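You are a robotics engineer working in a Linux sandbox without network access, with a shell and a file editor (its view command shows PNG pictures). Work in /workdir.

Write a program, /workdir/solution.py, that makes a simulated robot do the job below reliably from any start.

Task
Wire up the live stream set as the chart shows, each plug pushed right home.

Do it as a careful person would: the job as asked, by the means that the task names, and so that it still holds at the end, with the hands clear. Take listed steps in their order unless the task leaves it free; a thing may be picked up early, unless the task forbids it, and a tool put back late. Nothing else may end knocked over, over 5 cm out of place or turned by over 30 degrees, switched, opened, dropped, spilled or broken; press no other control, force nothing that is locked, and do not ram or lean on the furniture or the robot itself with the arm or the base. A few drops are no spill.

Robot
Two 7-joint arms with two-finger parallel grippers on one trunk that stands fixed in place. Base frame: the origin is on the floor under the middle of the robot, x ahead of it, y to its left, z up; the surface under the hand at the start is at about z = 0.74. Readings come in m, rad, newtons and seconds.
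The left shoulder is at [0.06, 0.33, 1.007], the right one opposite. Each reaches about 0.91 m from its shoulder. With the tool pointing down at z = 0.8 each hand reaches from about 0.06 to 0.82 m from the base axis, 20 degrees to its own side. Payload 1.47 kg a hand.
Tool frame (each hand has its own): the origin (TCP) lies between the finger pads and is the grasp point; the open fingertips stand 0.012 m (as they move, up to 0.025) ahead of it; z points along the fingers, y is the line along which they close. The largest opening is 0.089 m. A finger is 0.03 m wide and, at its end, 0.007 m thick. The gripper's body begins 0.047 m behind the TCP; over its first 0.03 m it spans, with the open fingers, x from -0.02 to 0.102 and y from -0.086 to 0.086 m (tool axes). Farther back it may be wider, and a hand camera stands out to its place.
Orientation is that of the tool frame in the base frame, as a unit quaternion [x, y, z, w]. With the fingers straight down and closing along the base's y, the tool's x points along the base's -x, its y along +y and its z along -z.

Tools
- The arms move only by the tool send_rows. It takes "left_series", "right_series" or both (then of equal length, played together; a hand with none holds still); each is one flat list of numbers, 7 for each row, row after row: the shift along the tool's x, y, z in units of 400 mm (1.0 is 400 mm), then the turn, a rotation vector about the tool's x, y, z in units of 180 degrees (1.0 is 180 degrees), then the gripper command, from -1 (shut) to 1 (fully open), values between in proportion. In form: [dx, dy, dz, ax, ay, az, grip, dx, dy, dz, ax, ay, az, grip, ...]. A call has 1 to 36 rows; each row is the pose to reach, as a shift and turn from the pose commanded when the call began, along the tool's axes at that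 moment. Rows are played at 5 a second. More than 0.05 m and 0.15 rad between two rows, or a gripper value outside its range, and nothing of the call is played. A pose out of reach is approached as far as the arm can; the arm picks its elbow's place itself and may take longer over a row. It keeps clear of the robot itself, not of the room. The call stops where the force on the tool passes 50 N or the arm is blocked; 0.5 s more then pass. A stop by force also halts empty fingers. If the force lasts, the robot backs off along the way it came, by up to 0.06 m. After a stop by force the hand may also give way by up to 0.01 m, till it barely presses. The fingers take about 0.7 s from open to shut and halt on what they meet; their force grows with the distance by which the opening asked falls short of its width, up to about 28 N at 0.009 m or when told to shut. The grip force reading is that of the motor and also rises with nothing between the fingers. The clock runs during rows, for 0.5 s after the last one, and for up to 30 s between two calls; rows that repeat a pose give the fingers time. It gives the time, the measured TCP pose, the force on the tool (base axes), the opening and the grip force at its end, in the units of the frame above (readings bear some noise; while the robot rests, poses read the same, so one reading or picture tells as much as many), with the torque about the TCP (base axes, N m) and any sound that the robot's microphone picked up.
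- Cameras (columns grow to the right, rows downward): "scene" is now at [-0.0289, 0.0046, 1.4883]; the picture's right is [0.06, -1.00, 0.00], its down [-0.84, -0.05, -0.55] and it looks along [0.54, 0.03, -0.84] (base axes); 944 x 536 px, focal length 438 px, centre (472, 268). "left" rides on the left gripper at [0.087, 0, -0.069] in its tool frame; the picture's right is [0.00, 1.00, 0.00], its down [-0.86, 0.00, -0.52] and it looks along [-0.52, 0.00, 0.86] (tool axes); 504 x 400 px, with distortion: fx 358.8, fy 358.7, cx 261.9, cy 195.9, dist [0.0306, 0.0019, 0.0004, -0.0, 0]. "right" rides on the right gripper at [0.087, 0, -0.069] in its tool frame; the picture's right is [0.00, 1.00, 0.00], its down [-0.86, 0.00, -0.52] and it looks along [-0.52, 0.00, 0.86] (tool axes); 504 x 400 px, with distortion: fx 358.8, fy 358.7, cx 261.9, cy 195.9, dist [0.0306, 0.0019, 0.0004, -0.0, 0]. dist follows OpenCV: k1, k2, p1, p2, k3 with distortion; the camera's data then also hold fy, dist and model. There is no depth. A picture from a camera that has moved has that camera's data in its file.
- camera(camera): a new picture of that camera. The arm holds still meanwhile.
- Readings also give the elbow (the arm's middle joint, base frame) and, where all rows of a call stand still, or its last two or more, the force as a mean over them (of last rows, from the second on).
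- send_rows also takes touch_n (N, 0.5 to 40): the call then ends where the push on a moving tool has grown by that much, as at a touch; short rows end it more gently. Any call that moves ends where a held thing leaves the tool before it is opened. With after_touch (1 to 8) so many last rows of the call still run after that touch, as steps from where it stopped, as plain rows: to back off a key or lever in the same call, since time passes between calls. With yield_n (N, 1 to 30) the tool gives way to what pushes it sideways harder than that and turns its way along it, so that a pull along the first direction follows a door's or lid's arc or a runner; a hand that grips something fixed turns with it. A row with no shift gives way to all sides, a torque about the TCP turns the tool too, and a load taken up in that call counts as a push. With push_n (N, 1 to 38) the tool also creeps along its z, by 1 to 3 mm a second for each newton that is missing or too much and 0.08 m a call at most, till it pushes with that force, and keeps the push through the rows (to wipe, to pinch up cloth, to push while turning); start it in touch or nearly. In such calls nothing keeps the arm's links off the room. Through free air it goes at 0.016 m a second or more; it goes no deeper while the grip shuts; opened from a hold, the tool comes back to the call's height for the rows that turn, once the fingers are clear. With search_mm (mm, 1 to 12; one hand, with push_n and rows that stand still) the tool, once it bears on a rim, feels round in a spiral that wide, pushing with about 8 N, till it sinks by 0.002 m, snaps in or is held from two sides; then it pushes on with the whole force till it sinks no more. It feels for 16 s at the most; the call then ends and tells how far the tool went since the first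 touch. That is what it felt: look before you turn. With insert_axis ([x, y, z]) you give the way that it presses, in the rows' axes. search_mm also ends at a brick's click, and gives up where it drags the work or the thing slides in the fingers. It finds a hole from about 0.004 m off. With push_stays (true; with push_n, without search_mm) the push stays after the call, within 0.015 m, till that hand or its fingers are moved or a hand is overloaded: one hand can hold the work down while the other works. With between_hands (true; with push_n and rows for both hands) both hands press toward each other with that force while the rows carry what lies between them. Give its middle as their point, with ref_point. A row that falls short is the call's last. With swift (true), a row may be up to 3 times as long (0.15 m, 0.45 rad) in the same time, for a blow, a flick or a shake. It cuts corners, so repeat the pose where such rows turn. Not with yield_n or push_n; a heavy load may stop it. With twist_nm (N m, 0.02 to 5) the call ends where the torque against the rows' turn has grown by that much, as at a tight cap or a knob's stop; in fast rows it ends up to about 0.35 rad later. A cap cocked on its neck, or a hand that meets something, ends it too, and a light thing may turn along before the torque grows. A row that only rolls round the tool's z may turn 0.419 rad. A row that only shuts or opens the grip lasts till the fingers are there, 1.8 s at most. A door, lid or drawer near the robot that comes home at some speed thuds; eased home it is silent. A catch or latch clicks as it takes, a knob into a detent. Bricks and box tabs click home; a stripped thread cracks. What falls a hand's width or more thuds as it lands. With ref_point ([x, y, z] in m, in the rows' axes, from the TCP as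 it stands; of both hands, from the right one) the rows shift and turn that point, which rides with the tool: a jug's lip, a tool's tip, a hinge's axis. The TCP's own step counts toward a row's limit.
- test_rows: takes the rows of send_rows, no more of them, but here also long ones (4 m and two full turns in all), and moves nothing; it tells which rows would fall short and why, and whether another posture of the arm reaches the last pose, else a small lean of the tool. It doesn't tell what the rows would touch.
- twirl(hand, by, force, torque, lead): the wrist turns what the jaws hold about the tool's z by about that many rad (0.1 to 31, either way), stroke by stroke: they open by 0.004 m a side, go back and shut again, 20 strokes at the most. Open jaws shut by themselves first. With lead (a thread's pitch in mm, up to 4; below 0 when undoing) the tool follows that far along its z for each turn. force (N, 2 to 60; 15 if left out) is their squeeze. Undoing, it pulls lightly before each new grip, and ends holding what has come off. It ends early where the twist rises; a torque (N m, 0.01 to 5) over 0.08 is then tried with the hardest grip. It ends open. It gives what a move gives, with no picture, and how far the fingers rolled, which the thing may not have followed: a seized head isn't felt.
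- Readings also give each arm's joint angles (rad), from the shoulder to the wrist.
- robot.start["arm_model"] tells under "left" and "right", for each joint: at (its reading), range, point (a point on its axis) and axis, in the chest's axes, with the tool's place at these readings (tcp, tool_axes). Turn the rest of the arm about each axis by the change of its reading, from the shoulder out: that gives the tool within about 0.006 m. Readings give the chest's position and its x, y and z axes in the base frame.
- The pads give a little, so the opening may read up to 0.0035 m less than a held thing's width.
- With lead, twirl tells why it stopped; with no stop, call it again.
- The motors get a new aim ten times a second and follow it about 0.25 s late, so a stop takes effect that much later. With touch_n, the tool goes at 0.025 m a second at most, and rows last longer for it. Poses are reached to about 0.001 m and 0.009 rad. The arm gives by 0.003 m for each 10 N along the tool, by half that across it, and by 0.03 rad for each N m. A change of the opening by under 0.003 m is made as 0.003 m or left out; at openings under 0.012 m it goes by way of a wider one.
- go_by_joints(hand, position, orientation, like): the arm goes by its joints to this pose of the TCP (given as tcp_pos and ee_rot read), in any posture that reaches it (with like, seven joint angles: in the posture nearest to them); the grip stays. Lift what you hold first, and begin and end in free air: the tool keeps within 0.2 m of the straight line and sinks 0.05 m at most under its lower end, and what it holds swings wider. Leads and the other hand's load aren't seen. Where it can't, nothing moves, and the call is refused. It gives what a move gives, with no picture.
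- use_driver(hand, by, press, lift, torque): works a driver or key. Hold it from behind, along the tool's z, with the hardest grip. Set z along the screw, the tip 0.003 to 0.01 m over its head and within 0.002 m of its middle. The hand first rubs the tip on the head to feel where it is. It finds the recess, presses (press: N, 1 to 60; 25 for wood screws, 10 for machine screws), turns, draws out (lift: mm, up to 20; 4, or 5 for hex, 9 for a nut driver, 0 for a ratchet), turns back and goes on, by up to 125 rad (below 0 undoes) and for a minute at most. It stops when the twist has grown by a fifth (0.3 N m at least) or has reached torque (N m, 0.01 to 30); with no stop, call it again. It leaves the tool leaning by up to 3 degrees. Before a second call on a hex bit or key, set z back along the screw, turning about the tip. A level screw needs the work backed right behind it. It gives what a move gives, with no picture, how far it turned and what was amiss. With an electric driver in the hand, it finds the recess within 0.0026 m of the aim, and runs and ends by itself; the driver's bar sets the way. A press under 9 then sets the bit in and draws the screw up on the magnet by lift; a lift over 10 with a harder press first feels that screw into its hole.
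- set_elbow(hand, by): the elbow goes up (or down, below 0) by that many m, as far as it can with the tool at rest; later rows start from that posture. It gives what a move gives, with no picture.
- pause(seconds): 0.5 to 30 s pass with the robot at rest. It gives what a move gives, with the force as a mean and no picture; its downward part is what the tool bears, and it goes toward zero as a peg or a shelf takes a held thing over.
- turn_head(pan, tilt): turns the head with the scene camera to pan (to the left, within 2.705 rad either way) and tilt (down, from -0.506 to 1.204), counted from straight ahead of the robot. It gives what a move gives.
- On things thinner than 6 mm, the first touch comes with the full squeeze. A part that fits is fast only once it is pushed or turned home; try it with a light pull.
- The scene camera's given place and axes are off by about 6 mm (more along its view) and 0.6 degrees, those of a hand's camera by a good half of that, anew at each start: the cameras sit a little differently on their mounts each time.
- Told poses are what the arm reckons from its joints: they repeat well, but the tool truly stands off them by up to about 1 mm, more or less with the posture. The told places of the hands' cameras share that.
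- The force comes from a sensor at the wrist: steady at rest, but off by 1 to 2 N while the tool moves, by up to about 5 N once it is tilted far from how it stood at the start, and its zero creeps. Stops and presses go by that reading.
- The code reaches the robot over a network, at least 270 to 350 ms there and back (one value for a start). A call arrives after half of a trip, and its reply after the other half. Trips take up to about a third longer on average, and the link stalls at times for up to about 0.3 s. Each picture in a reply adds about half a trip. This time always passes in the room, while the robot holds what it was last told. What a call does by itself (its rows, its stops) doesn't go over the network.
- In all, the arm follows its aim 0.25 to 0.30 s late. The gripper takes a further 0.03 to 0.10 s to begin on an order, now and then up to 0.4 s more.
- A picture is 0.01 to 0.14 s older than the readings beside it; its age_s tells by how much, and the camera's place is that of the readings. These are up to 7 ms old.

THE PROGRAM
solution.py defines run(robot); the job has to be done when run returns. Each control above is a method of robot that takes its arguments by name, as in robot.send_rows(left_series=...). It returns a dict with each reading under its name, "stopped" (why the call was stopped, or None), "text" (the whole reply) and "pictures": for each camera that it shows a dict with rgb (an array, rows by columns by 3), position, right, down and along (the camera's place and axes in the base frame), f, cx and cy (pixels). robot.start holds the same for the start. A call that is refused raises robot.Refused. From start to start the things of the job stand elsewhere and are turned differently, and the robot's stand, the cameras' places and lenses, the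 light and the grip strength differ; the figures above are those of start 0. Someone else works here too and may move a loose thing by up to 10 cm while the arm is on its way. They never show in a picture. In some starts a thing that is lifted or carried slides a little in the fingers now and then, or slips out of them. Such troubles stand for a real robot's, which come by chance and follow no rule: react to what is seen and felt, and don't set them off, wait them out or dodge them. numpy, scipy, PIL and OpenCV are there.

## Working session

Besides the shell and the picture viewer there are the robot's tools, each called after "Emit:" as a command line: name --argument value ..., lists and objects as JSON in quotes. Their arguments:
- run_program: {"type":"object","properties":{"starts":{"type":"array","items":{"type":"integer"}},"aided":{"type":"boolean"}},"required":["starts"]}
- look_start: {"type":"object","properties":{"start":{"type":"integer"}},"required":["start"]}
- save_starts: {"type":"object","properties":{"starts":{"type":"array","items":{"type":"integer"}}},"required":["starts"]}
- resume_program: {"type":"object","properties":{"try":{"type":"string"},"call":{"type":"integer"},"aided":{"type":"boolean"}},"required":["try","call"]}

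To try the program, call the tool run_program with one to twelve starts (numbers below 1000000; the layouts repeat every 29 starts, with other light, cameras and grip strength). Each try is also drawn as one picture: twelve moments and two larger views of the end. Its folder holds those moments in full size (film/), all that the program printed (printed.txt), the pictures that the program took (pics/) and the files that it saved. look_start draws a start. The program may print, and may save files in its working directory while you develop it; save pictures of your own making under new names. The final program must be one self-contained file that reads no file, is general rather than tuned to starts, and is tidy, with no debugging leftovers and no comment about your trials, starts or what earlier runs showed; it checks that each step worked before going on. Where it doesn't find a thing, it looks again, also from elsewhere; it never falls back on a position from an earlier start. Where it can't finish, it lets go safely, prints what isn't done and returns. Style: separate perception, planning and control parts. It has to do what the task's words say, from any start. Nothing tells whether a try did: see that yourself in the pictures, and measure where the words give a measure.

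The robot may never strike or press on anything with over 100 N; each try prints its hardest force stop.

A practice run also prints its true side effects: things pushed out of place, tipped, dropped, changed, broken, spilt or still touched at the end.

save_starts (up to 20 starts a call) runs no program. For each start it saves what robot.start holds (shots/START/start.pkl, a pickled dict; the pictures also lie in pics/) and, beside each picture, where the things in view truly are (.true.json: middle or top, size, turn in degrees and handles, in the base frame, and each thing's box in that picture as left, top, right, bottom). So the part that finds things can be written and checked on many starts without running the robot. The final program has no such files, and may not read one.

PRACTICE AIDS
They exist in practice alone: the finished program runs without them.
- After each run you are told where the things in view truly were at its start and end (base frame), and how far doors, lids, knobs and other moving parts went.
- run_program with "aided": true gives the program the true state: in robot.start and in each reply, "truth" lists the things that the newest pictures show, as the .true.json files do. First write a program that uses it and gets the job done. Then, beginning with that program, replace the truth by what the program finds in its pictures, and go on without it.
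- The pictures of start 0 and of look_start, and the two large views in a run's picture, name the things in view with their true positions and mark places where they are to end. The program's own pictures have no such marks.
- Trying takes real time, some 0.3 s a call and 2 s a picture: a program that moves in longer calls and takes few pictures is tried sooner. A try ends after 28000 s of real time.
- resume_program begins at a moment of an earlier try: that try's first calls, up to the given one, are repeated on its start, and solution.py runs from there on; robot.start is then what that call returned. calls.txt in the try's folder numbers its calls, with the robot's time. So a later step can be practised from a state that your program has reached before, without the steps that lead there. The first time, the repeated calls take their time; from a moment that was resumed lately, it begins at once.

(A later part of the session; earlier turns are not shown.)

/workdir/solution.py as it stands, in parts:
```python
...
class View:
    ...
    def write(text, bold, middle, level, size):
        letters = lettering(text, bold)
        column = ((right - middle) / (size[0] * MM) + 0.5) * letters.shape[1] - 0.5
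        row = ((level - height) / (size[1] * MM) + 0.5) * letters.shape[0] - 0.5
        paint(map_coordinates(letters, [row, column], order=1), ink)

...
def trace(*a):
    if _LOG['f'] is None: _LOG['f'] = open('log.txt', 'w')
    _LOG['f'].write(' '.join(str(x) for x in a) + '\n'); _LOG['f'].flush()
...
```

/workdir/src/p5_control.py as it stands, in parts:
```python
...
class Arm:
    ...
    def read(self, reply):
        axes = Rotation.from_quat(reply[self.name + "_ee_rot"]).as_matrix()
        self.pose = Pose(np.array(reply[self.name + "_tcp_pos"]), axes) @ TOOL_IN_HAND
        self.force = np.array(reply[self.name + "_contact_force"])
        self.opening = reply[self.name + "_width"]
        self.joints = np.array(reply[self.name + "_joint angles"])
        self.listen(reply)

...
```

```bash
cd /workdir; cat src/p4_planning.py
```

```text
# =============================================================================
# Planning
#
# A hand's pose has its origin at the TCP, x where a held plug points and z up the wrist.
# =============================================================================

TRAVEL_Z = TABLE_Z + 0.082 + FINGER_LENGTH       # the finger ends then pass over the devices' bases
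CAMERA_IN_HAND = np.array([-0.087, 0.0, 0.069])
PLUG_LOOKS = ((-0.125, 0.0, 0.19), (-0.055, 0.045, 0.18), (-0.055, -0.045, 0.18))    # of the camera, from a plug
LEANS = (0.0, 8 * DEG, 15 * DEG)                 # leaning the fingers forward lengthens the reach
TILTS = (-5 * DEG, 30 * DEG)                     # how far a hand may follow a plug that points up or down
SKEWS = np.array([0, 10, -10, 20, -20, 30, -30]) * DEG      # of the fingers, against a plug
FIRM_SETBACKS = (5 * MM, 8 * MM, 11 * MM)        # of the fingers' front edges, behind a plug's shoulder
LOOSE_SETBACKS = tuple(np.array([0, -6, -12, -18, 17, 23, 29]) * MM)
TAUT_SPAN = 0.22                                 # between sockets farther apart, a cord has little slack
HAND_MARGIN = 5 * MM                             # the least room between the two hands
AIM_OFFSETS = np.array([(0, 0), (0, 1.5), (0, -1.5), (1.5, 0), (-1.5, 0), (0, 3), (1.8, 1.8), (-1.8, 1.8),
                        (1.8, -1.8), (-1.8, -1.8)]) * MM


def hand_for(place):
    return "left" if place[1] > 0 else "right"


def level_hand(place, yaw=0.0):
    return Pose(np.array(place, float), turn(yaw))


def parking_pose(hand):
    return level_hand([0.30, 0.50 * SIDE[hand], 0.98], 65 * DEG * SIDE[hand])


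def raised(pose):
    return pose.shifted(UP * max(TRAVEL_Z - pose.pos[2], 0.0))


@lru_cache(maxsize=None)
def hand_points(opening):
    """Points on the outside of a hand: its fingers, its body, its camera and its wrist."""
    fingers = [box_points(box, (4, 2, 3)) * MM * [-1, side, 1] + [0, side * opening / 2, -FINGER_LENGTH]
               for box in FINGER_BOXES for side in (1, -1)]
    half_width = max(0.042 + opening / 2, 0.052)
    body = box_points(((-0.02, 0.02), (-half_width, half_width), (0.047, 0.12)), (3, 9, 6))
    camera = box_points(((-0.11, -0.07), (-0.016, 0.016), (0.055, 0.1)), (4, 3, 4))
    strut = np.linspace((-0.1, 0.0, 0.11), (-0.045, 0.0, 0.135), 5)
    wrist = [np.interp(height, (0.08, 0.16), (0.035, 0.047)) * heading(yaw) + height * UP
             for yaw in np.arange(18) * 20 * DEG for height in np.linspace(0.08, 0.3, 12)]
    return np.vstack([*fingers, body, camera, strut, wrist])


def clearance(pose, opening, devices):
    points = pose.to_outer(hand_points(round(opening, 3)))
    return min((device.distance(points) for device in devices), default=np.inf)


def kept_clear(pose, devices):
    """A pose, drawn back toward the robot as far as it takes to keep the open hand off the devices."""
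    while clearance(pose, MAX_OPENING, devices) < 8 * MM:
        pose = pose.shifted([-5 * MM, 0.0, 0.0])
    return pose


def hand_angles(hand, pose):
    """Yaw, pitch and roll, with the yaw in the range that this wrist can turn through."""
    angles = Rotation.from_matrix(pose.axes).as_euler("ZYX")
    middle = 80 * DEG * SIDE[hand]
    return np.r_[middle + wrap(angles[0] - middle), angles[1:]]


def interpolate(hand, poses, step, turn_step=0.12):
    """The poses after the first, with as many between them as the steps call for."""
    path = []
    for start, end in zip(poses, poses[1:]):
        first, shift = hand_angles(hand, start), end.pos - start.pos
        swing = hand_angles(hand, end) - first
        count = int(max(np.linalg.norm(shift) / step, np.linalg.norm(swing) / turn_step)) + 1
        path += [Pose(start.pos + share * shift, turn(*(first + share * swing)))
                 for share in np.arange(1, count + 1) / count]
    return path


def route(hand, start, goal, devices):
    """Waypoints: up, across in front of the devices, and down."""
    across = interpolate(hand, [raised(start), raised(goal)], 0.038, 0.115)[:-1]
    return [raised(start), *(kept_clear(pose, devices) for pose in across), raised(goal), goal]


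def plug_look_pose(place, offset, devices):
    camera = np.r_[place[:2], TABLE_Z] + offset
    return kept_clear(level_hand(camera - CAMERA_IN_HAND), devices)


def front_look_pose(place, yaw, distance, devices):
    """Where an open hand sees a front from, a distance before a place on it."""
    return kept_clear(raised(level_hand(place, yaw).ahead(-distance)), devices)


def pair_up(links, plugs, devices):
    """Give each of a lead's loose plugs one of its empty sockets, so that the cord needn't cross itself."""
    count = min(len(links), len(plugs))

    def travel(order):
        return sum(np.sum((devices[link.device].seat(link.label).pos - plug.middle) ** 2)
                   for link, plug in zip(order, plugs))
    return list(zip(min(permutations(links, count), key=travel), plugs))


def cord_course(first, second):
    """About where the cord comes to lie between two plugs: a curve that leaves both straight back."""
    share = np.linspace(0, 1, 40)[:, None]
    for pull in np.arange(0.02, 0.3, 0.01):
        a, b, c, d = first.tail, first.tail - pull * first.pose.axes[:, 0], second.tail - pull * second.pose.axes[:, 0], second.tail
        course = (1 - share) ** 3 * a + 3 * share * (1 - share) * ((1 - share) * b + share * c) + share ** 3 * d
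        if np.linalg.norm(np.diff(course, axis=0), axis=1).sum() > CORD_LENGTH:
            break
    return course


def burying(first, second, loose):
    """About how many loose plugs of other leads the cord between two plugs would come to cover."""
    course = cord_course(first, second)
    distances = [np.linalg.norm((course - plug.middle)[:, :2], axis=1).min() for plug in loose if plug.lead != first.lead]
    return float(np.exp(-(np.array(distances) / 0.028) ** 2).sum())


def fences_in(first, second, errands):
    """Whether the cord between two plugs would hang taut before a plug that has yet to go past its ends.

    The errands are pairs of a loose plug and the seat that it belongs in.
    """
    right, left = sorted((first.pose.pos[1], second.pose.pos[1]))
    return left - right > TAUT_SPAN and any(
        plug.lead != first.lead and right - 0.03 < plug.middle[1] < left + 0.03 and not right < seat.pos[1] < left
        for plug, seat in errands)


@dataclass(frozen=True, eq=False)
class Grasp:
    pose: Pose               # of the hand
    opening: float           # with which the fingers go down
    hold: Pose               # the plug in the hand's frame, once the fingers have squared it up
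    cost: float
    free: bool               # no other cord is in the fingers' way
    firm: bool               # fit to push the plug home with

    def hand_at(self, plug_pose):
        return plug_pose @ self.hold.inverse()


def finger_room(cords, width, needed):
    """The best gap for one finger beside a thing: (cost, gap, whether no cord is in its way).

    The cords are points seen from the middle of the fingers' ends, with y toward this finger.
    """
    along, out, height = abs(cords[:, 0]), cords[:, 1] - width / 2, cords[:, 2]

    def in_the_way(gap):
        at_end = (along < FINGER_WIDTH / 2 + 1.5 * MM) & (out < gap + FINGER_THICKNESS + 1.5 * MM) & (height > -1.5 * MM)
        at_joint = (along < 9 * MM) & (out < gap + 16 * MM) & (height > 10 * MM)
        return int(np.sum((at_end | at_joint) & (out > -width / 2)))
    options = [(in_the_way(needed + spare * MM), needed + spare * MM, cost)
               for spare, cost in ((5, 0.0), (3.5, 0.3), (2.5, 0.8), (1.7, 1.5))]
    return min((cost + 0.5 * blocked, gap, blocked < 5) for blocked, gap, cost in options)


def pinch(ends, width, skew, cords, lead):
    """How the fingers fit about a piece of a lead: (the hand's pose, its opening, a cost, whether they are free)."""
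    own = ends.to_inner(cords[lead])
    local = np.vstack([own[abs(own[:, 1]) > width / 2 + 3 * MM],
                       *(ends.to_inner(points) for other, points in cords.items() if other != lead)])
    needed = FINGER_WIDTH / 2 * np.tan(abs(skew)) + width / 2 * (1 / np.cos(skew) - 1)
    (left_cost, left, left_free), (right_cost, right, right_free) = (
        finger_room(local * [1, side, 1], width, needed) for side in (1, -1))
    pose = ends.ahead(0.0, (left - right) / 2, FINGER_LENGTH)
    return pose, width + left + right, left_cost + right_cost, left_free and right_free


def body_grasps(plug, cords, lean):
    """All ways to take a plug by its body. The hand tilts with a plug that doesn't lie level."""
    pitch = -np.arcsin(plug.pose.axes[2, 0])
    tilt = np.clip(pitch, *TILTS)
    for skew, setback, lift in product(SKEWS, FIRM_SETBACKS + LOOSE_SETBACKS, (1.5 * MM, 4.8 * MM)):
        behind = setback + FINGER_WIDTH / 2
        spot = Pose(plug.pose.to_outer([-behind, 0.0, 0.0]), turn(plug.pose.yaw + skew, tilt - lean))
        lowest = TABLE_Z + lift + abs(np.sin(tilt - lean)) * FINGER_WIDTH / 2
        depth = min((spot.pos[2] - lowest) / np.cos(tilt - lean), 6.5 * MM)      # of the fingers' ends, past its axis
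        if depth > (0.5 * MM if plug.kind.is_round else -1.5 * MM):
            ends = spot.ahead(0.0, 0.0, -depth)
            pose, opening, cost, free = pinch(ends, plug.kind.width, skew, cords, plug.lead)
            hold = ends.ahead(0.0, 0.0, FINGER_LENGTH).inverse() @ Pose(spot.pos, turn(ends.yaw, pitch)).ahead(behind)
            cost += abs(skew) / (8 * DEG) + abs(setback - FIRM_SETBACKS[0]) / (4 * MM) + lift / (1.5 * MM)
            firm = free and setback in FIRM_SETBACKS and abs(pitch - tilt) < 10 * DEG
            yield Grasp(pose, opening, hold, cost, free, firm)


def cord_grasps(plug, cords):
    """All ways to take a plug by its cord."""
    for piece in follow_cord(plug, cords[plug.lead])[1:]:
        pose, opening, cost, free = pinch(piece.ahead(0.0, 0.0, 0.5 * MM), CORD_WIDTH + 3 * MM, 0.0, cords, plug.lead)
        cost += np.linalg.norm(piece.pos - plug.middle) / (6 * MM)
        yield Grasp(pose, opening, pose.inverse() @ plug.pose, cost, free, False)


def shortlist(grasps, devices):
    """The best of some grasps for each turn of the wrist, as far as they keep off the devices; best first."""
    chosen = []
    for grasp in sorted(grasps, key=lambda grasp: (not grasp.free, grasp.cost)):
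        if (all(abs(wrap(grasp.pose.yaw - other.pose.yaw)) > 8 * DEG for other in chosen)
                and clearance(grasp.pose, grasp.opening, devices) > 3 * MM):
            chosen.append(grasp)
    return chosen


def firm_grasps(plug, cords, devices, lean):
    return shortlist((grasp for grasp in body_grasps(plug, cords, lean) if grasp.firm), devices)


def loose_grasps(plug, cords, devices):
    """Ways to take a plug that will do to move it, with the hand either way round."""
    grasps = [*body_grasps(plug, cords, 0.0), *cord_grasps(plug, cords)]
    about = Pose(np.zeros(3), turn(np.pi))
    grasps += [replace(grasp, pose=grasp.pose @ about, hold=about @ grasp.hold, cost=grasp.cost + 4) for grasp in grasps]
    return shortlist((replace(grasp, firm=False) for grasp in grasps), devices)


def socket_grasp(kind, plug_pose, lean):
    """The way to take a plug that sticks in its socket."""
    ends = plug_pose.ahead(-FIRM_SETBACKS[0] - FINGER_WIDTH / 2, 0.0, -5 * MM).pos
    pose = Pose(ends, turn(plug_pose.yaw, -lean)).ahead(0.0, 0.0, FINGER_LENGTH)
    return Grasp(pose, kind.width + 0.012, pose.inverse() @ plug_pose, 0.0, True, True)


def resting_places(view, plug, grasp, seat, devices):
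    """Poses for a held plug on a free part of the table, pointing at its socket; best first."""
    hand = grasp.hold.inverse().pos
    room = np.vstack([table_grid(middle, reach, 2 * MM, 0.0)
                      for middle, reach in (((-0.015, 0.0), (0.033, 0.028)), (hand, (0.02, 0.028)))])
    others, places = view.any_lead(but=plug.lead), []
    for ahead, left in product(np.arange(0.04, 0.23, 0.02), np.arange(-0.10, 0.101, 0.02)):
        spot = seat.ahead(-plug.kind.pin_length - ahead, left).pos
        pose = Pose(np.r_[spot[:2], TABLE_Z + plug.kind.height / 2], seat.axes)
        points = pose.to_outer(room)
        if min(device.distance(points) for device in devices) > 0.015:
            taken = np.mean([view.sample(others, points + height * UP) > 0.25 for height in (0.0, 0.02)])
            places.append((np.hypot(ahead - 0.07, left) + 5 * taken, pose))
    return [pose for _, pose in sorted(places, key=lambda place: place[0])]


def spare_reach(hand, pose):
    """About how much farther than to this pose an arm can stretch, from where its wrist would be."""
    x, y, z = pose.to_inner(SHOULDER[hand]) - 0.247 * UP
    return 0.635 - np.hypot(np.hypot(x, y) - 0.076, z)


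def pressing_poses(hand, device, label):
    """Ways to set the shut fingers on a device's top, leaning in from the hand's own side: (cost, pose).

    The nearer they are to the line on which the plug is pushed, the less the device can swing round.
    """
    kind, fingers = device.kind, hand_points(0.0)[hand_points(0.0)[:, 2] < -0.02]
    edge = kind.width / 2 - 10 * MM
    spots = box_points(((10 * MM, kind.depth - 0.02), (-edge, edge), (FRONT_TOP, FRONT_TOP)), (5, 7, 1))
    for bearing, lean, spin in product((90, 100, 110, 120, 130), (25, 40, 55, 62, 70), range(0, 151, 15)):
        tilt = Rotation.from_rotvec(lean * DEG * heading((bearing * SIDE[hand] + 90) * DEG))
        axes = tilt.as_matrix() @ turn(spin * DEG * SIDE[hand])
        ends = fingers @ axes.T
        lowest = ends[ends[:, 2] < ends[:, 2].min() + 2 * MM].mean(axis=0)
        for spot in spots:
            off_line = abs(spot[1] + kind.socket(label).offset)
            pose = Pose(device.frame.to_outer(spot) - lowest, axes)
            spare = spare_reach(hand, pose)
            if spare > 0:
                yield (off_line / 0.04 + abs(spot[0] - kind.depth / 2) / 0.06 + lean / 60 + spin / 180
                       + max(0.035 - spare, 0.0) / (8 * MM)), pose


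def waiting_pose(hand, device, devices):
    """Where a hand waits that is to hold a device: before the row, well to its own side of the other hand."""
    aside = max(device.y * SIDE[hand] + 0.32, 0.0)
    return level_hand([min(other.x for other in devices) - 0.10, aside * SIDE[hand], 0.90], 45 * DEG * SIDE[hand])


def approaches(hand, start, pose):
    """Ways to a pose on a device: from the start to a place before it, one beside it, one just over it, and onto it."""
    hover = pose.shifted(0.012 * UP)
    for beside in (hover.shifted([-0.02, 0.05 * SIDE[hand], 0.013]), hover.ahead(0.0, 0.0, 0.07)):
        yield [start, beside.shifted([-0.08, 0.0, 0.015]), beside, hover, pose]


def steadying_ways(hand, start, device, label, devices, other_hand):
    """Ways to poses in which a hand can hold a device down, clear of the points of the other hand; best first."""
    neighbours, other_hand = [other for other in devices if other is not device], KDTree(other_hand)

    def room(pose):
        return other_hand.query(pose.to_outer(hand_points(0.0)), distance_upper_bound=0.05)[0].min()

    def fits(pose):
        points = pose.to_outer(hand_points(0.0))
        return (points[:, 2].min() > TABLE_Z + 0.055 and points[:, 0].max() < device.x + device.kind.depth
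                and device.distance(points + 6 * MM * UP) > 4.5 * MM and clearance(pose, 0.0, neighbours) > 0.012)

    def is_free(way):
        return all(room(step) > HAND_MARGIN and clearance(step, 0.0, devices) > 6 * MM
                   for step in interpolate(hand, way[:-1], 0.015))
    options = [(cost + max(0.03 - room(pose), 0.0) / (6 * MM), pose)
               for cost, pose in pressing_poses(hand, device, label) if fits(pose) and room(pose) > HAND_MARGIN]
    offered = []
    for _, pose in sorted(options, key=lambda option: option[0]):
        if all(np.linalg.norm(pose.change_to(other)[3:]) > 12 * DEG for other in offered):
            for way in islice(filter(is_free, approaches(hand, start, pose)), 1):
                offered.append(pose)
                yield way


def arm_give(hand, place):
    """How far an arm gives for each newton, as a matrix: most in the direction in which it swings sideways."""
    reach = place - SHOULDER[hand]
    axes = turn(np.arctan2(reach[1], reach[0]))
    return axes @ np.diag([0.42, 0.85, 0.3]) @ axes.T * MM


@dataclass(frozen=True)
class Effort:
    """How a plug is pushed."""
    forces: tuple            # the next one is used after each stroke that gains little
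    rocking: float           # as a share of the full swing
    creep: float             # how far the device may give way


GENTLE = Effort((9.0, 11.0), 1.0, 2 * MM)
STEADIED = Effort((14.0, 18.0, 22.0, 26.0, 26.0), 0.5, 5 * MM)
UNSTEADIED = Effort((9.0, 11.0, 11.0, 13.0), 1.0, 12 * MM)


def stroke(kind, start, load, advance, swings, rocking):
    """Poses of a plug that is pushed on while it is rocked, which eases it in before its device slides away.

    The push builds up at once by the load (a shift), and goes on evenly by the advance.
    """
    swing = rocking * np.array([0.195, 0.0, 0.0] if kind.is_round else [0.0, 0.06, 0.0])
    pivot, rows = 3.5 * MM, 8 * swings
    return [start.shifted(load * min(row / 3, 1.0)).ahead(pivot + advance * row / rows)
            .nudged(np.r_[0.0, 0.0, 0.0, swing * np.sin(row * np.pi / 4)]).ahead(-pivot)
            for row in range(1, rows + 1)]


def rocked_poses(kind, plug_pose, rocking=1.0):
    """The farthest poses that pushing a plug home calls for."""
    return stroke(kind, plug_pose.ahead(8 * MM), 0.0, 0.0, 1, rocking)[1::4]


def has_entered(kind, gap):
    return gap < kind.pin_length - 1.5 * MM


def stays_in(kind, gap):
    return gap < kind.pin_length - 4.5 * MM
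```

```bash
cd /workdir; sed -n 1,380p src/p5_control.py
```

```text
# =============================================================================
# Control
# =============================================================================

TOOL_IN_HAND = Pose(np.zeros(3), np.diag([-1.0, 1.0, -1.0]))
ROW_UNITS = np.array([0.4] * 3 + [np.pi] * 3)
MAX_ROWS = 36
REST_POSTURE = (-0.1, -0.7, -0.4, 2.55, -0.3, 1.3, -2.2)     # joint angles at the parking place
REACHING_POSTURE = (0.0, 0.4, 0.4, 2.0, -0.15, 1.0, -2.0)    # and with the elbow up and forward
STEADYING_FORCE = 24.0
HOME_GAP = 0.7 * MM          # a plug that is seen nearer than this is home
LOOSENED_GAP = 2.2 * MM      # one that was felt to be home counts as home up to this
MAX_SETBACKS = 10            # for one plug


class Setback(Exception):
    """A step didn't work out, and the plug has to be taken up anew."""


class Arm:
    """One arm with its gripper and camera."""

    def __init__(self, robot, name):
        self.robot, self.name = robot, name
        self.snapped = False         # whether a plug was heard to snap home
        self.read(robot.start)
        self.aim, self.asked_opening, self.free_force = self.pose, MAX_OPENING, self.force
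        self.camera_fix = Pose(np.zeros(3), np.eye(3))
        self.white = None

    @property
    def load(self):
        """The force with which the hand pushes."""
        return self.free_force - self.force

    def listen(self, reply):
        self.snapped |= "snap" in str(reply.get("heard"))

    def read(self, reply):
        axes = Rotation.from_quat(reply[self.name + "_ee_rot"]).as_matrix()
        self.pose = Pose(np.array(reply[self.name + "_tcp_pos"]), axes) @ TOOL_IN_HAND
        self.force = np.array(reply[self.name + "_contact_force"])
        self.opening = reply[self.name + "_width"]
        self.joints = np.array(reply[self.name + "_joint angles"])
        self.listen(reply)

    def series(self, poses):
        start, grip = self.aim @ TOOL_IN_HAND, 2 * self.asked_opening / MAX_OPENING - 1
        rows = [np.r_[start.change_to(pose @ TOOL_IN_HAND) / ROW_UNITS, grip] for pose in poses]
        return {self.name + "_series": np.concatenate(rows).tolist()}

    def can_reach(self, poses):
        path = interpolate(self.name, [self.aim, *poses], 0.5, 1.5)
        verdict = self.robot.test_rows(**self.series(path))
        trace("      test", self.name, mm(poses[-1].pos), deg(hand_angles(self.name, poses[-1])), verdict["text"][:200])
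        return "every row is in reach" in verdict

    def play(self, poses, **options):
        """Send poses as rows. Returns why the arm was stopped, or None."""
        while poses:
            within = [np.linalg.norm(self.aim.change_to(pose)[3:]) < 2.6 for pose in poses[:MAX_ROWS]]
            count = (within + [False]).index(False)
            reply = self.robot.send_rows(**self.series(poses[:count]), **options)
            self.read(reply)
            trace_reply(self, poses[count - 1], reply)
            if reply["stopped"]:
                self.aim = self.pose
                return reply["stopped"]
            fell_short = "out of reach" in reply["text"]
            self.aim, poses = self.pose if fell_short else poses[count - 1], poses[count:]
        return None

    def move(self, *waypoints, step=0.04, opening=None, settle=1):
        """Go through waypoints in free air. The next move is reckoned from where this one really ends."""
        if opening is not None:
            self.asked_opening = opening
        path = interpolate(self.name, [self.aim, *waypoints], step)
        stopped = self.play(path + path[-1:] * settle)
        if stopped:
            raise Setback(f"the {self.name} hand was stopped: {stopped}")
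        self.aim, self.free_force = self.pose, self.force

    def swing_to(self, pose, posture):
        """Go to a pose by the joints, to get there in about this posture. Where that is refused, stay."""
        tool = pose @ TOOL_IN_HAND
        with suppress(self.robot.Refused):
            self.read(self.robot.go_by_joints(hand=self.name, position=tool.pos.tolist(), like=list(posture),
                                              orientation=Rotation.from_matrix(tool.axes).as_quat().tolist()))
        self.aim = self.pose
        trace("      swung", self.name, mm(self.pose.pos), mm(self.pose.pos - pose.pos), self.joints)

    def mend_posture(self):
        """At the parking place: unwind the shoulder, if it has come round toward where its joints end."""
        if abs(self.joints - REST_POSTURE)[[0, 2]].max() > 0.6:
            self.swing_to(self.aim, REST_POSTURE)

    def feel_through(self, *waypoints, force, step=4 * MM):
        """Go slowly through waypoints, until the hand meets that force. Tells whether it did."""
        return self.play(interpolate(self.name, [self.aim, *waypoints], step), touch_n=force) is not None

    def grip(self, opening):
        self.asked_opening = opening
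        self.play([self.aim] * 3)

    def shift_for(self, force):
        """The change of aim that makes the hand push with this force on what it touches."""
        return arm_give(self.name, self.pose.pos) @ (force - self.load)

    def press_down(self, force):
        """Build up a downward force on what the hand touches. Tells whether that bears it."""
        start = self.pose.pos
        for _ in range(10):
            shift = self.shift_for(-1.15 * force * UP)
            shift *= min(6 * MM / np.linalg.norm(shift), 1.0)
            if self.play(interpolate(self.name, [self.aim, self.aim.shifted(shift)], 2 * MM)):
                return False
            if np.linalg.norm(self.pose.pos - start) > 8 * MM:
                return False
            if -self.load[2] > force:
                break
        return True

    def relax(self):
        """Stop pushing."""
        if np.linalg.norm(self.load) > 3:
            self.play(interpolate(self.name, [self.aim, self.pose], 3 * MM))

    def picture(self):
        reply = self.robot.camera(camera=self.name)
        self.listen(reply)
        return reply["pictures"][self.name]

    def look(self):
        picture = self.picture()
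        view = View(picture, told_camera_pose(picture) @ self.camera_fix, self.white)
        view.hide_fingers(self.pose @ TOOL_IN_HAND, self.opening)
        trace_view(self.name, view, self)
        return view

    def calibrate(self):
        """Find how the camera sits on the hand, by looking at the fingers against the table."""
        for x, y in ((0.40, 0.30), (0.43, 0.20), (0.39, 0.38)):
            shots = []
            for opening in (MAX_OPENING, 0.04):
                self.move(level_hand([x, y * SIDE[self.name], 0.83]), opening=opening, settle=4)
                shots.append((self.picture(), self.opening))
            self.white = table_white(shots[0][0])
            told = (self.pose @ TOOL_IN_HAND).inverse() @ told_camera_pose(shots[-1][0])
            mount = calibrate_mount(shots, told)
            trace("calibrate", self.name, mount and mm(mount.pos - told.pos), self.white)
            if mount is not None:
                self.camera_fix = told.inverse() @ mount
                return


class Job:
    """The wiring job, with what is known of the set so far."""

    def __init__(self, robot):
        self.robot = robot
        self.arms = {name: Arm(robot, name) for name in HANDS}
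        self.devices = {}
        self.gaps = {}               # for each plug that is in its socket, how far it is from home
        self.felt_home = set()       # the links whose plugs have snapped in, or have stood the hardest push
        self.setbacks = Counter()
        self.doubts = []             # plugs at which something went wrong
        self.scene_fix = np.zeros(6)
        self.scene = None

    @property
    def obstacles(self):
        return list(self.devices.values())

    def seat(self, link):
        return self.devices[link.device].seat(link.label)

    def seated(self, link):
        return Plug(link.lead, link.kind, self.seat(link))

    def empty_links(self, lead):
        return [link for link in CHART if link.lead == lead and link not in self.gaps]

    def unfinished(self):
        return [link for link in CHART if link not in self.felt_home and self.gaps.get(link, np.inf) >= HOME_GAP]

    def other(self, arm):
        return next(other for other in self.arms.values() if other is not arm)

    # ---- Getting about

    def park(self, arm):
        goal = parking_pose(arm.name)
        if np.linalg.norm(arm.pose.pos - goal.pos) > 0.02:
            arm.move(*route(arm.name, arm.aim, goal, self.obstacles), opening=MAX_OPENING, settle=0)
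            arm.mend_posture()

    def travel(self, arm, goal, *beyond, **options):
        self.park(self.other(arm))
        arm.move(*route(arm.name, arm.aim, goal, self.obstacles), *beyond, **options)

    def let_go(self, arm):
        arm.relax()
        arm.grip(min(max(arm.opening + 0.012, 0.02), MAX_OPENING))
        arm.move(raised(arm.aim), step=0.02, settle=0)

    def withdraw(self, arm):
        """Leave the wiring slowly, and shed a cord that is felt to hang on the fingers."""
        start = arm.aim
        for twist in (0.0, 0.7, 1.4):
            turned = kept_clear(Pose(start.pos, turn(start.yaw + twist * SIDE[arm.name])), self.obstacles)
            arm.move(turned, opening=MAX_OPENING, settle=4)
            if not arm.feel_through(turned.shifted([min(0.36 - turned.pos[0], 0.0), 0.0, 0.15]), force=4, step=0.02):
                return
            arm.move(turned, opening=0.04)

    # ---- Looking round

    def look_from(self, arm, pose):
        self.travel(arm, pose, opening=MAX_OPENING)
        return arm.look()

    def look_at_scene(self):
        for arm in self.arms.values():
            self.park(arm)
        picture = self.robot.camera(camera="scene")["pictures"]["scene"]
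        self.scene = View(picture, told_camera_pose(picture).nudged(self.scene_fix), table_white(picture))
        trace_view("scene", self.scene, None)

    def overviews(self):
        """Views of the table: first the head's of all of it, then the hands' piece by piece."""
        yield self.scene
        for y in (0.40, 0.14, -0.14, -0.40):
            yield self.look_from(self.arms[hand_for((0.0, y))], level_hand([0.40, y, 0.97]))

    def measure(self, rough):
        """Take a near look at a device. Tells whether it was found."""
        middle = rough.front_point(0.0, 0.0)
        for distance, left in ((0.06, 0.0), (0.08, 0.04), (0.08, -0.04)):
            pose = front_look_pose(middle, rough.yaw / 2, distance, self.obstacles).ahead(0.0, left, 0.01)
            device = measure_device(self.look_from(self.arms[hand_for(middle)], pose), rough, 0.04)
            trace("device", rough.kind.name, dev(rough), dev(device))
            if device is not None:
                self.devices[device.kind.name] = device
                return True
        return False

    def survey(self, names):
        """Find these devices, wherever they stand now."""
        missing = set(names)
        for view in self.overviews():
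            rough = {name: device for name, device in find_devices(view).items() if name in missing}
            self.devices.update(rough)
            missing -= {name for name, device in rough.items() if self.measure(device)}
            if view is self.scene and len(rough) == len(DEVICES) and not missing:
                self.scene_fix += scene_correction(view, rough, self.devices)
                trace("scene fix", mm(self.scene_fix[:3]), deg(self.scene_fix[3:]))
            if not missing:
                return
        raise Setback("not found: " + ", ".join(sorted(missing)))

    def look_round(self):
        """Take a new picture of the whole table, and find again any device that has been moved."""
        before = self.scene
        self.look_at_scene()
        moved = [name for name, device in self.devices.items() if has_moved(before, self.scene, device)]
        if moved:
            self.survey(moved)

    # ---- Choosing a plug

    def loose_plugs(self, view, lead):
        """The plugs of a lead that a view shows outside the sockets, by the link that each is to make."""
        links = self.empty_links(lead)
        matches = find_plugs(view, lead, {link.kind for link in links}, (0.50, 0.0), (0.26, 0.66), 2 * MM)
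        matches.sort(key=lambda match: 0.1 * self.doubt(match[1]) - match[0])
        trace("  loose", lead, [(round(score, 2), plug.kind.name, mm(plug.middle[:2]), deg(plug.pose.yaw)) for score, plug in matches[:len(links) + 1]])
        return pair_up(links, [plug for score, plug in matches if score > 0.55], self.devices)

    def doubt(self, plug):
        return sum(other.lead == plug.lead and np.linalg.norm(other.middle - plug.middle) < 0.02
                   for other in self.doubts)

    def reluctance(self, link, loose, view):
        """Why not to take a plug next: it has given trouble, it is hemmed in, or its cord would hinder others."""
        mate = next(other for other in CHART if other.lead == link.lead and other != link)
        buried = burying(self.seated(link), loose.get(mate, self.seated(mate)), loose.values())
        out_of_turn = 0.0 if mate in self.gaps else 0.5 if CHART.index(link) < CHART.index(mate) else 1.2
        hemmed_in = min(crowding(view, loose[link]) / 0.04, 1.0)
        errands = [(plug, self.seat(other)) for other, plug in loose.items()]
        fence = fences_in(self.seated(link), self.seated(mate), errands) * (5.0 if mate in self.gaps else 1.0)
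        trace("  rank", link, "buried %.2f" % buried, "hemmed %.2f" % hemmed_in, "fence", fence)
        trouble = 3 * (self.setbacks[link] // 2)
        return trouble + 4 * hemmed_in + 2 * buried + fence + out_of_turn + 0.02 * CHART.index(link)

    def choose_plug(self, links):
        """The loose plug to go on with, and its link."""
        self.look_round()
        for view in self.overviews():
            for device in self.obstacles:
                view.hide_device(device, 4 * MM)
            for link, gap in self.gaps.items():
                view.hide(self.seated(link).at(self.seat(link).ahead(-gap)).corners(4 * MM))
            loose = {link: plug for lead in sorted({link.lead for link in links})
                     for link, plug in self.loose_plugs(view, lead) if link in links}
            if loose:
                link = min(loose, key=lambda link: self.reluctance(link, loose, view))
                return link, loose[link]
        raise Setback("no loose plug is in sight")

    # ---- Picking it up

    def look_about(self, arm, place, offsets):
        return [self.look_from(arm, plug_look_pose(place, offset, self.obstacles)) for offset in offsets]

    def examine(self, arm, rough):
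        """Look at a plug from three sides. Returns it, and the views."""
        kinds = {link.kind for link in self.empty_links(rough.lead)}
        views = self.look_about(arm, rough.middle, PLUG_LOOKS[:1])
        near = [plug for _, plug in find_plugs(views[0], rough.lead, kinds, rough.middle, (0.02, 0.02), 1 * MM)
                if np.linalg.norm(plug.middle - rough.middle) < 0.03]
        if not near:
            raise Setback("the plug isn't where it was seen")
        views += self.look_about(arm, near[0].middle, PLUG_LOOKS[1:])
        plug = measure_plug(views, near[0], kinds)
        if plug is None:
            raise Setback("the views of the plug don't agree")
        trace("  examined", plug.kind.name, mm(plug.middle), deg(plug.pose.yaw), "rough off", mm(rough.middle - plug.middle))
        return plug, views

    def arms_for(self, link):
        """Both arms, the better for this socket first. A flat plug's hand has to leave the other room on the device."""
        outward = 0.0 if link.kind.is_round else -2 * DEVICES[link.device].socket(link.label).offset
        first = self.arms[hand_for(self.seat(link).ahead(0.0, outward).pos)]
        return first, self.other(first)

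    def plan_firm_grasp(self, link, plug, cords):
        """An arm and a grasp with which a plug can be taken and pushed home, or None."""
        seat = self.seat(link)
        for lean in LEANS:
            for grasp, arm in product(firm_grasps(plug, cords, self.obstacles, lean), self.arms_for(link)):
                if arm.can_reach([raised(grasp.pose), grasp.pose, raised(grasp.hand_at(seat)),
                                  *map(grasp.hand_at, rocked_poses(link.kind, seat))]):
                    return arm, grasp
        return None

    def plan_laying_out(self, link, plug, cords):
        """An arm, a grasp and a place with which a plug can be moved to where it is easier to take, or None."""
        for grasp in loose_grasps(plug, cords, self.obstacles):
            places = resting_places(self.scene, plug, grasp, self.seat(link), self.obstacles)
            for place, arm in product(places[:9:4], self.arms_for(link)):
                goal = grasp.hand_at(place)
                if clearance(goal, 0.03, self.obstacles) > 5 * MM and arm.can_reach([grasp.pose, goal]):
                    return arm, grasp, place
        return None

    def close_on(self, arm, grasp):
        self.travel(arm, grasp.pose.ahead(0.0, 0.0, 0.025), opening=grasp.opening, settle=2)
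        if np.linalg.norm(grasp.pose.to_inner(arm.pose.pos)[:2]) > 5 * MM:
            raise Setback("the hand doesn't get there")
        arm.feel_through(grasp.pose, force=6)
        if arm.pose.pos[2] - grasp.pose.pos[2] > 2 * MM:
            raise Setback("the fingers came down on something")
        arm.grip(0.0)
        trace("  width", mm(arm.opening), "z", mm(arm.pose.pos[2] - grasp.pose.pos[2]))
        if arm.opening < 1 * MM:
            raise Setback("the fingers shut on nothing")

    def pick_up(self, arm, plug, grasp):
        """Take a plug firmly. Returns the grasp as it has turned out."""
        self.close_on(arm, grasp)
        if abs(arm.opening - plug.kind.width) > 1 * MM:
            raise Setback("the fingers didn't shut on the plug alone")
        expected = (arm.pose @ grasp.hold).shifted(UP * (grasp.pose.pos[2] - arm.pose.pos[2]))
        held = measure_held(arm.look(), plug.at(expected), 0.3)
        if held is None:
            raise Setback("the plug isn't seen between the fingers")
        return replace(grasp, hold=arm.pose.inverse() @ held.pose)

    def put_down(self, arm, grasp, place):
        goal = grasp.hand_at(place)
```

```bash
cd /workdir; sed -n 380,701p src/p5_control.py; cat dev/build.py dev/hooks.py dev/x3.py
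```

```text
        goal = grasp.hand_at(place)
        goal = Pose(np.r_[goal.pos[:2], TABLE_Z + FINGER_LENGTH + 3 * MM], goal.axes)
        self.travel(arm, goal.shifted(0.015 * UP), step=0.025)
        arm.feel_through(goal, force=4)
        self.let_go(arm)

    def lay_out(self, arm, link, plug, views):
        """Move a plug that can't be taken firmly as it lies: by its body if that is free, else by its cord."""
        cords = cord_tops(views, plug, 0.06)
        plan = self.plan_laying_out(link, plug, cords)
        if plan is None or not plan[1].free:
            views = views + self.look_about(arm, plug.pose.to_outer([-0.10, 0.0, 0.0]), PLUG_LOOKS)
            cords = cord_tops(views, plug, 0.14)
            plan = self.plan_laying_out(link, plug, cords)
        if plan is None:
            raise Setback("no hand can take the plug")
        arm, grasp, place = plan
        trace_grasp(link, arm, plug, grasp, place, cords)
        self.close_on(arm, grasp)
        self.put_down(arm, grasp, place)

    # ---- Plugging it in

    def sight_socket(self, arm, link, grasp):
        """Carry the plug to its socket, and measure the device from beside it, where the fingers hide little."""
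        for left in (0.05, -0.05, 0.07):
            before = self.seat(link).ahead(-link.kind.pin_length - 0.02, left * SIDE[arm.name])
            self.travel(arm, kept_clear(raised(grasp.hand_at(before)), self.obstacles), step=0.03)
            view, known = arm.look(), self.devices[link.device]
            device = measure_device(view, known, 0.11)
            trace("  sight", dev(known), dev(device))
            if device is not None:
                self.devices[link.device] = device
                if np.hypot(device.x - known.x, device.y - known.y) < 0.015:
                    return view
        raise Setback("the socket isn't where it was seen")

    def check_hold(self, arm, link, grasp, view):
        expected = self.seated(link).at(arm.pose @ grasp.hold)
        held = measure_held(view, expected, 2.0)
        if held is None or abs(arm.opening - link.kind.width) > 1 * MM:
            raise Setback("the plug has slipped")
        slid, tipped = np.linalg.norm(held.middle - expected.middle), expected.pose.change_to(held.pose)[4]
        if slid > 3 * MM or abs(tipped) > 7 * DEG:
            raise Setback("the plug has slid in the fingers")

    def felt_gap(self, arm, link, grasp):
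        return -self.seat(link).to_inner((arm.pose @ grasp.hold).pos)[0]

    def watch_gap(self, arm, link, grasp, reference):
        """Look how far the held plug is from home. The reference is a view and the device as it stood in it."""
        view, (earlier, device) = arm.look(), reference
        leftward = device.seat(link.label).to_inner((arm.pose @ grasp.hold).pos)[1]
        creep = front_creep(earlier, view, device, link.label, leftward)
        if creep is not None:
            device = replace(device, x=device.x + creep[0], y=device.y + creep[1])
        else:
            device, _ = refine_front(view, self.devices[link.device], (4 * MM, 2.5 * MM), 1 * DEG)
        self.devices[link.device] = device or self.devices[link.device]
        felt = self.felt_gap(arm, link, grasp)
        seen = measure_gap(view, self.seated(link), felt)
        trace("  watch creep", creep is not None and mm(creep[:2]), dev(device), "felt", mm(felt), "seen", seen and mm(seen), "snap", arm.snapped)
        return felt if seen is None else seen

    def push(self, arm, link, grasp, force, advance, swings, rocking):
        load = arm.shift_for(force * self.seat(link).axes[:, 0])
        poses = stroke(link.kind, arm.aim @ grasp.hold, load, advance, swings, rocking)
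        if arm.play([grasp.hand_at(pose) for pose in poses]):
            raise Setback("the push was stopped")

    def work_in(self, arm, link, grasp, reference, effort, gap):
        """Rock and push the held plug on till it snaps home, sticks or its device gives way. Returns the gap left."""
        start, level = self.seat(link).pos, 0
        progress = 4 * MM if link.kind.is_round and effort is GENTLE else 1 * MM
        for _ in range(10):
            advance = np.clip(progress, 0.0, max(gap, 0.0)) + 0.8 * MM
            self.push(arm, link, grasp, effort.forces[level], advance, 3, effort.rocking)
            if arm.snapped:
                self.push(arm, link, grasp, min(np.linalg.norm(arm.load), effort.forces[0]), 0.8 * MM, 1, effort.rocking)
            before, gap = gap, self.watch_gap(arm, link, grasp, reference)
            progress = before - gap
            level += progress < 0.5 * MM
            crept = np.linalg.norm(self.seat(link).pos - start)
            if arm.snapped or level == len(effort.forces) or crept > effort.creep or gap < -2.5 * MM:
                break
        if arm.snapped or (effort is STEADIED and level == len(effort.forces) and gap < 1.5 * MM):
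            self.felt_home.add(link)
        return gap

    def steadying_plans(self, arm, link, grasp, gap):
        """How far to roll the held plug away from the other hand, and the way on which that can get onto the device."""
        helper, device = self.other(arm), self.devices[link.device]
        for roll in np.array((0.45, 0.25, 0.0) if link.kind.is_round else (0.0,)) * SIDE[helper.name]:
            home = self.seat(link).rolled(roll)
            pushed = (home.ahead(-gap), *rocked_poses(link.kind, home, STEADIED.rocking))
            poses = [grasp.hand_at(pose) for pose in pushed]
            if arm.can_reach(poses):
                taken = np.vstack([pose.to_outer(hand_points(link.kind.width)) for pose in poses])
                ways = steadying_ways(helper.name, helper.aim, device, link.label, self.obstacles, taken)
                for way in islice(ways, 20):
                    if helper.can_reach([*interpolate(helper.name, way, 0.08, 0.25), way[-1].shifted(-0.015 * UP)]):
                        trace_hold(link, helper, device, roll, way[-1], taken)
                        yield roll, way

    def roll_plug(self, arm, grasp, angle):
        if angle:
            plug = arm.aim @ grasp.hold
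            arm.play([grasp.hand_at(plug.rolled(part)) for part in np.linspace(0.0, angle, 6)])

    def steady(self, helper, way):
        """Set a hand's shut fingers on a device and press it onto the table. Tells whether that worked."""
        _, ready, beside, hover, pose = way
        helper.move(ready, opening=0.0, settle=2)
        touched = helper.feel_through(beside, hover, force=8, step=0.02)
        if touched or np.linalg.norm(helper.pose.pos - hover.pos) > 4 * MM:
            return False
        helper.free_force = helper.force
        helper.feel_through(pose.shifted(-8 * MM * UP), force=4)
        trace("  steady touch", mm(helper.pose.pos - pose.pos))
        return abs(helper.pose.pos[2] - pose.pos[2]) < 6 * MM and helper.press_down(STEADYING_FORCE)

    def leave_device(self, helper, way):
        """Go back along a way, from the place on it that the hand is nearest to."""
        helper.relax()
        nearest = min(range(len(way) - 1), key=lambda index: np.linalg.norm(way[index].pos - helper.pose.pos))
        helper.move(way[nearest], step=0.01, settle=0)
        if nearest:
            helper.move(*way[nearest - 1::-1], step=0.03, settle=0)

    def work_steadied(self, arm, link, grasp, reference, gap):
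        """Push the held plug on while the other hand holds its device. Returns the gap left, or None if it can't."""
        helper = self.other(arm)
        helper.swing_to(waiting_pose(helper.name, self.devices[link.device], self.obstacles), REACHING_POSTURE)
        for roll, way in islice(self.steadying_plans(arm, link, grasp, gap), 3):
            self.roll_plug(arm, grasp, roll)
            try:
                if self.steady(helper, way):
                    return self.work_in(arm, link, grasp, reference, STEADIED, gap)
            finally:
                arm.relax()
                self.leave_device(helper, way)
                self.roll_plug(arm, grasp, -roll)
        return None

    def work_home(self, arm, link, grasp, earlier):
        """Push the held plug home, if need be while the other hand holds its device. Returns the gap that is left."""
        reference = earlier, self.devices[link.device]
        gap = self.work_in(arm, link, grasp, reference, GENTLE, self.felt_gap(arm, link, grasp))
        if link in self.felt_home or not has_entered(link.kind, gap):
            return gap
        arm.relax()
        left = self.work_steadied(arm, link, grasp, reference, gap)
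        self.park(self.other(arm))
        return self.work_in(arm, link, grasp, reference, UNSTEADIED, gap) if left is None else left

    def plug_in(self, arm, link, grasp):
        kind, sighted = link.kind, None
        for offset in AIM_OFFSETS:
            way = []
            if sighted is None or np.linalg.norm(self.seat(link).pos - sighted) > 2 * MM:
                self.check_hold(arm, link, grasp, self.sight_socket(arm, link, grasp))
                sighted = self.seat(link).pos
                way.append(raised(grasp.hand_at(self.seat(link).ahead(-kind.pin_length - 13 * MM))))
            far, near, close, home = (grasp.hand_at(self.seat(link).ahead(-gap, *offset))
                                      for gap in (*(kind.pin_length + np.array([13, 6, 3]) * MM), 0.0))
            arm.move(*way, far, near, step=0.02, settle=2)
            view = arm.look()
            self.check_hold(arm, link, grasp, view)
            arm.snapped = False
            arm.feel_through(close, home, force=6)
            gap = self.felt_gap(arm, link, grasp)
            trace("  touch", mm(offset), "depth", mm(kind.pin_length - gap), "at", mm(self.seat(link).to_inner((arm.pose @ grasp.hold).pos)))
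            if has_entered(kind, gap) or kind is USB_C:
                gap = self.work_home(arm, link, grasp, view)
            if link in self.felt_home or stays_in(kind, gap):
                self.gaps[link] = 0.0 if link in self.felt_home else max(gap, HOME_GAP)
                self.let_go(arm)
                return
            arm.move(far, step=5 * MM, settle=0)
        raise Setback("the plug doesn't find the socket")

    def lay_aside(self, arm, link, grasp):
        """Put a plug that is still in the fingers back on the table."""
        if arm.opening > 6 * MM:
            arm.move(arm.aim.shifted(-0.015 * heading(arm.aim.yaw)), step=5 * MM, settle=0)
            places = resting_places(self.scene, self.seated(link), grasp, self.seat(link), self.obstacles)
            self.put_down(arm, grasp, places[0] if places else grasp.pose @ grasp.hold)

    def connect(self, link, rough):
        """Take a loose plug to its socket."""
        looker = self.arms[hand_for(self.seat(link).pos + rough.middle)]
        plug, views = self.examine(looker, rough)
        if plug.kind is not link.kind:
            link = next(other for other in self.empty_links(link.lead) if other.kind is plug.kind)
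        cords = cord_tops(views, plug, 0.06)
        plan = self.plan_firm_grasp(link, plug, cords)
        if plan is None:
            self.lay_out(looker, link, plug, views)
            raise Setback("the plug had to be laid out first")
        arm, grasp = plan
        trace_grasp(link, arm, plug, grasp, None, cords)
        grasp = self.pick_up(arm, plug, grasp)
        try:
            self.plug_in(arm, link, grasp)
        except Setback:
            self.lay_aside(arm, link, grasp)
            raise

    # ---- Checking

    def inspect(self, link):
        """Look how far a plug is in its socket, and note it."""
        for distance, left in ((0.03, 0.0), (0.04, 0.04), (0.04, -0.04)):
            seat = self.seat(link)
            pose = front_look_pose(seat.ahead(0.0, left).pos, seat.yaw, distance, self.obstacles)
            view = self.look_from(self.arms[hand_for(seat.pos)], pose)
            device = measure_device(view, self.devices[link.device], 0.03)
            trace("inspect", link, dev(self.devices[link.device]), dev(device))
            if device is None:
                continue
            self.devices[link.device] = device
            gaps = (measure_gap(view, self.seated(link), expected)
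                    for expected in (self.gaps[link], *np.arange(0.0, link.kind.pin_length, 4 * MM)))
            gap = next((gap for gap in gaps if gap is not None), None)
            if gap is not None:
                self.gaps[link] = max(gap, 0.0)
                if gap > LOOSENED_GAP:
                    self.felt_home.discard(link)
                return
        if device is None:
            raise Setback("the socket can't be seen")
        del self.gaps[link]
        self.felt_home.discard(link)

    def press_again(self, link):
        """Grip a plug that is partly in its socket, and work it home."""
        self.inspect(link)
        if self.gaps.get(link, 0.0) < HOME_GAP:
            return
        arm, plug = self.arms_for(link)[0], self.seat(link).ahead(-self.gaps[link])
        for lean in LEANS:
            grasp = socket_grasp(link.kind, plug, lean)
            if arm.can_reach([grasp.hand_at(pose) for pose in rocked_poses(link.kind, self.seat(link))]):
                break
        self.close_on(arm, grasp)
        arm.snapped = False
        self.gaps[link] = max(self.work_home(arm, link, grasp, arm.look()), HOME_GAP)
        self.let_go(arm)

    # ---- The whole job

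    def attempt(self, links, action, *arguments):
        """Do a step for some links and return its result. After a setback, count it and free the hands."""
        try:
            return action(*arguments)
        except Setback as setback:
            trace("SETBACK", [str(link) for link in links], setback)
            self.setbacks.update(links)
            self.free_hands()
        return None

    def free_hands(self):
        for arm in self.arms.values():
            if arm.pose.pos[2] < TRAVEL_Z - 5 * MM or arm.asked_opening == 0.0:
                self.let_go(arm)
            if arm.asked_opening < MAX_OPENING:
                self.withdraw(arm)

    def step(self, links):
        """Bring one of these links nearer to being made."""
        started = [link for link in links if link in self.gaps]
        if started:
            self.setbacks[started[0]] += 3
            self.attempt([], self.press_again, started[0])
            return
        choice = self.attempt(links, self.choose_plug, links)
        if choice is not None:
            link, plug = choice
            trace("NEXT", link)
            self.attempt([link], self.connect, link, plug)
            self.doubts.append(plug)

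    def prepare(self):
        self.robot.turn_head(pan=0.0, tilt=0.9)
        for arm in self.arms.values():
            arm.move(level_hand([0.38, 0.30 * SIDE[arm.name], 0.98]), settle=0)
        for arm in self.arms.values():
            arm.calibrate()
        self.look_at_scene()
        self.survey(DEVICES)

    def stand_clear(self):
        self.free_hands()
        for arm in self.arms.values():
            self.park(arm)

    def do(self):
        self.prepare()
        checked = False
        while True:
            links = [link for link in self.unfinished() if self.setbacks[link] < MAX_SETBACKS]
            if links:
                self.step(links)
                checked = False
            elif checked:
                return
            else:
                self.attempt([], self.look_round)
                for link in sorted(self.gaps, key=lambda link: -self.seat(link).pos[1]):
                    self.attempt([link], self.inspect, link)
                checked = True


def run(robot):
    job = Job(robot)
    for stage in (job.do, job.stand_clear):
        try:
            stage()
        except (Setback, robot.Refused) as trouble:
            print("Stopped:", trouble)
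    for link in job.unfinished():
        print("Not done:", link)
import sys,glob,re
src=''.join(open(f).read() for f in sorted(glob.glob('/workdir/src/p*.py')))
if len(sys.argv)>1 and sys.argv[1]=='final':
    src=''.join(l for l in src.splitlines(True) if not re.match(r'\s*trace(_\w+)?\(',l))
else:
    src+=open('/workdir/dev/hooks.py').read()
compile(src,'solution.py','exec')
open('/workdir/solution.py','w').write(src); print(len(src.splitlines()),'lines')


# ---- dev hooks
import pickle as _pickle, time as _time
np.set_printoptions(suppress=True, linewidth=200)
_LOG = {'f': None, 'n': 0, 't': 0.0, 'truth': None}
def mm(v): return np.round(np.asarray(v, float) * 1000, 1).tolist()
def deg(v): return np.round(np.asarray(v, float) / DEG, 1).tolist()
def dev(d): return None if d is None else (mm(d.x), mm(d.y), deg(d.yaw))
def trace(*a):
    if _LOG['f'] is None: _LOG['f'] = open('log.txt', 'w')
    _LOG['f'].write(' '.join(str(x) for x in a) + '\n'); _LOG['f'].flush()
def trace_reply(arm, goal, reply):
    _LOG['t'] = reply['time']
    extra = [(k, v) for k, v in reply.items() if not k.startswith(('left', 'right', 'chest', 'head', 'text', 'pict', 'time', 'truth', 'stops')) and v is not None]
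    extra += [(k, v) for k, v in reply.items() if 'reach' in k]
    e = goal.change_to(arm.pose)
    trace('      .', arm.name[0], reply['time'], mm(arm.pose.pos), deg(hand_angles(arm.name, arm.pose)), 'err', mm(e[:3]), deg(np.linalg.norm(e[3:])), 'F', np.round(arm.force @ arm.pose.axes, 1).tolist(), 'w', mm(arm.opening), 'J', np.round(reply[arm.name + '_joint angles'], 1).tolist(), str(extra)[:230] if extra else '')
def trace_view(name, view, arm):
    _LOG['n'] += 1
    trace('      view', _LOG['n'], name)
    rgb = np.clip(view.rgb * 150, 0, 255).round().astype(np.uint8)
    _pickle.dump(dict(name=name, png=cv2.imencode('.png', rgb)[1], pos=view.pose.pos, axes=view.pose.axes, focal=view.focal, centre=view.centre, dist=view.distortion,
                      hand=arm and (arm.pose.pos, arm.pose.axes), opening=arm and arm.opening), open('view_%03d.pkl' % _LOG['n'], 'wb'))
def trace_grasp(link, arm, plug, grasp, place, cords):
    trace('  grasp', link, arm.name, 'firm' if grasp.firm else 'LOOSE' if grasp.free else 'BLOCKED', 'cost %.1f' % grasp.cost, 'open', mm(grasp.opening), 'angles', deg(hand_angles(arm.name, grasp.pose)), 'hold', mm(grasp.hold.pos), 'place', place and mm(place.pos))
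    _pickle.dump(dict(lead=plug.lead, kind=plug.kind.name, plug=(plug.pose.pos, plug.pose.axes), hand=(grasp.pose.pos, grasp.pose.axes), opening=grasp.opening, cords=np.vstack(list(cords.values()))), open('grasp_%03d.pkl' % _LOG['n'], 'wb'))
def trace_hold(link, helper, device, roll, pose, taken):
    hp = pose.to_outer(hand_points(0.0)); f = hp[hand_points(0.0)[:, 2] < 0]
    trace('  hold', link, helper.name, 'roll', round(roll, 2), 'spot', mm(device.frame.to_inner(f[f[:, 2].argmin()])[:2]), 'z', np.round(pose.axes[:, 2], 2), 'cam', np.round(-pose.axes[:, 0], 2), 'room', mm(KDTree(taken).query(hp)[0].min()))


GENTLE = Effort((5.0,), 1.0, 2 * MM)
def run(robot):
    job = Job(robot)
    job.prepare()
    for link in (CHART[4], CHART[8], CHART[9]):
        for _ in range(3):
            if link not in job.gaps:
                job.step([link])
    job.stand_clear()
    print(job.gaps, job.felt_home)
```

```bash
cd /workdir; sed -i 's/        except Setback as setback:\n            trace("SETBACK"/XX/' src/p5_control.py; python3 - <<'E'
p='/workdir/src/p5_control.py'
s=open(p).read()
s=s.replace('''        except Setback as setback:
            trace("SETBACK"''','''        except (Setback, self.robot.Refused) as setback:
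            trace("SETBACK"''')
open(p,'w').write(s)
E
python3 dev/build.py; cat dev/x3.py >> solution.py; ls runs | tail -3
```

```text
2006 lines
021_start33
021_start34
021_start37
```

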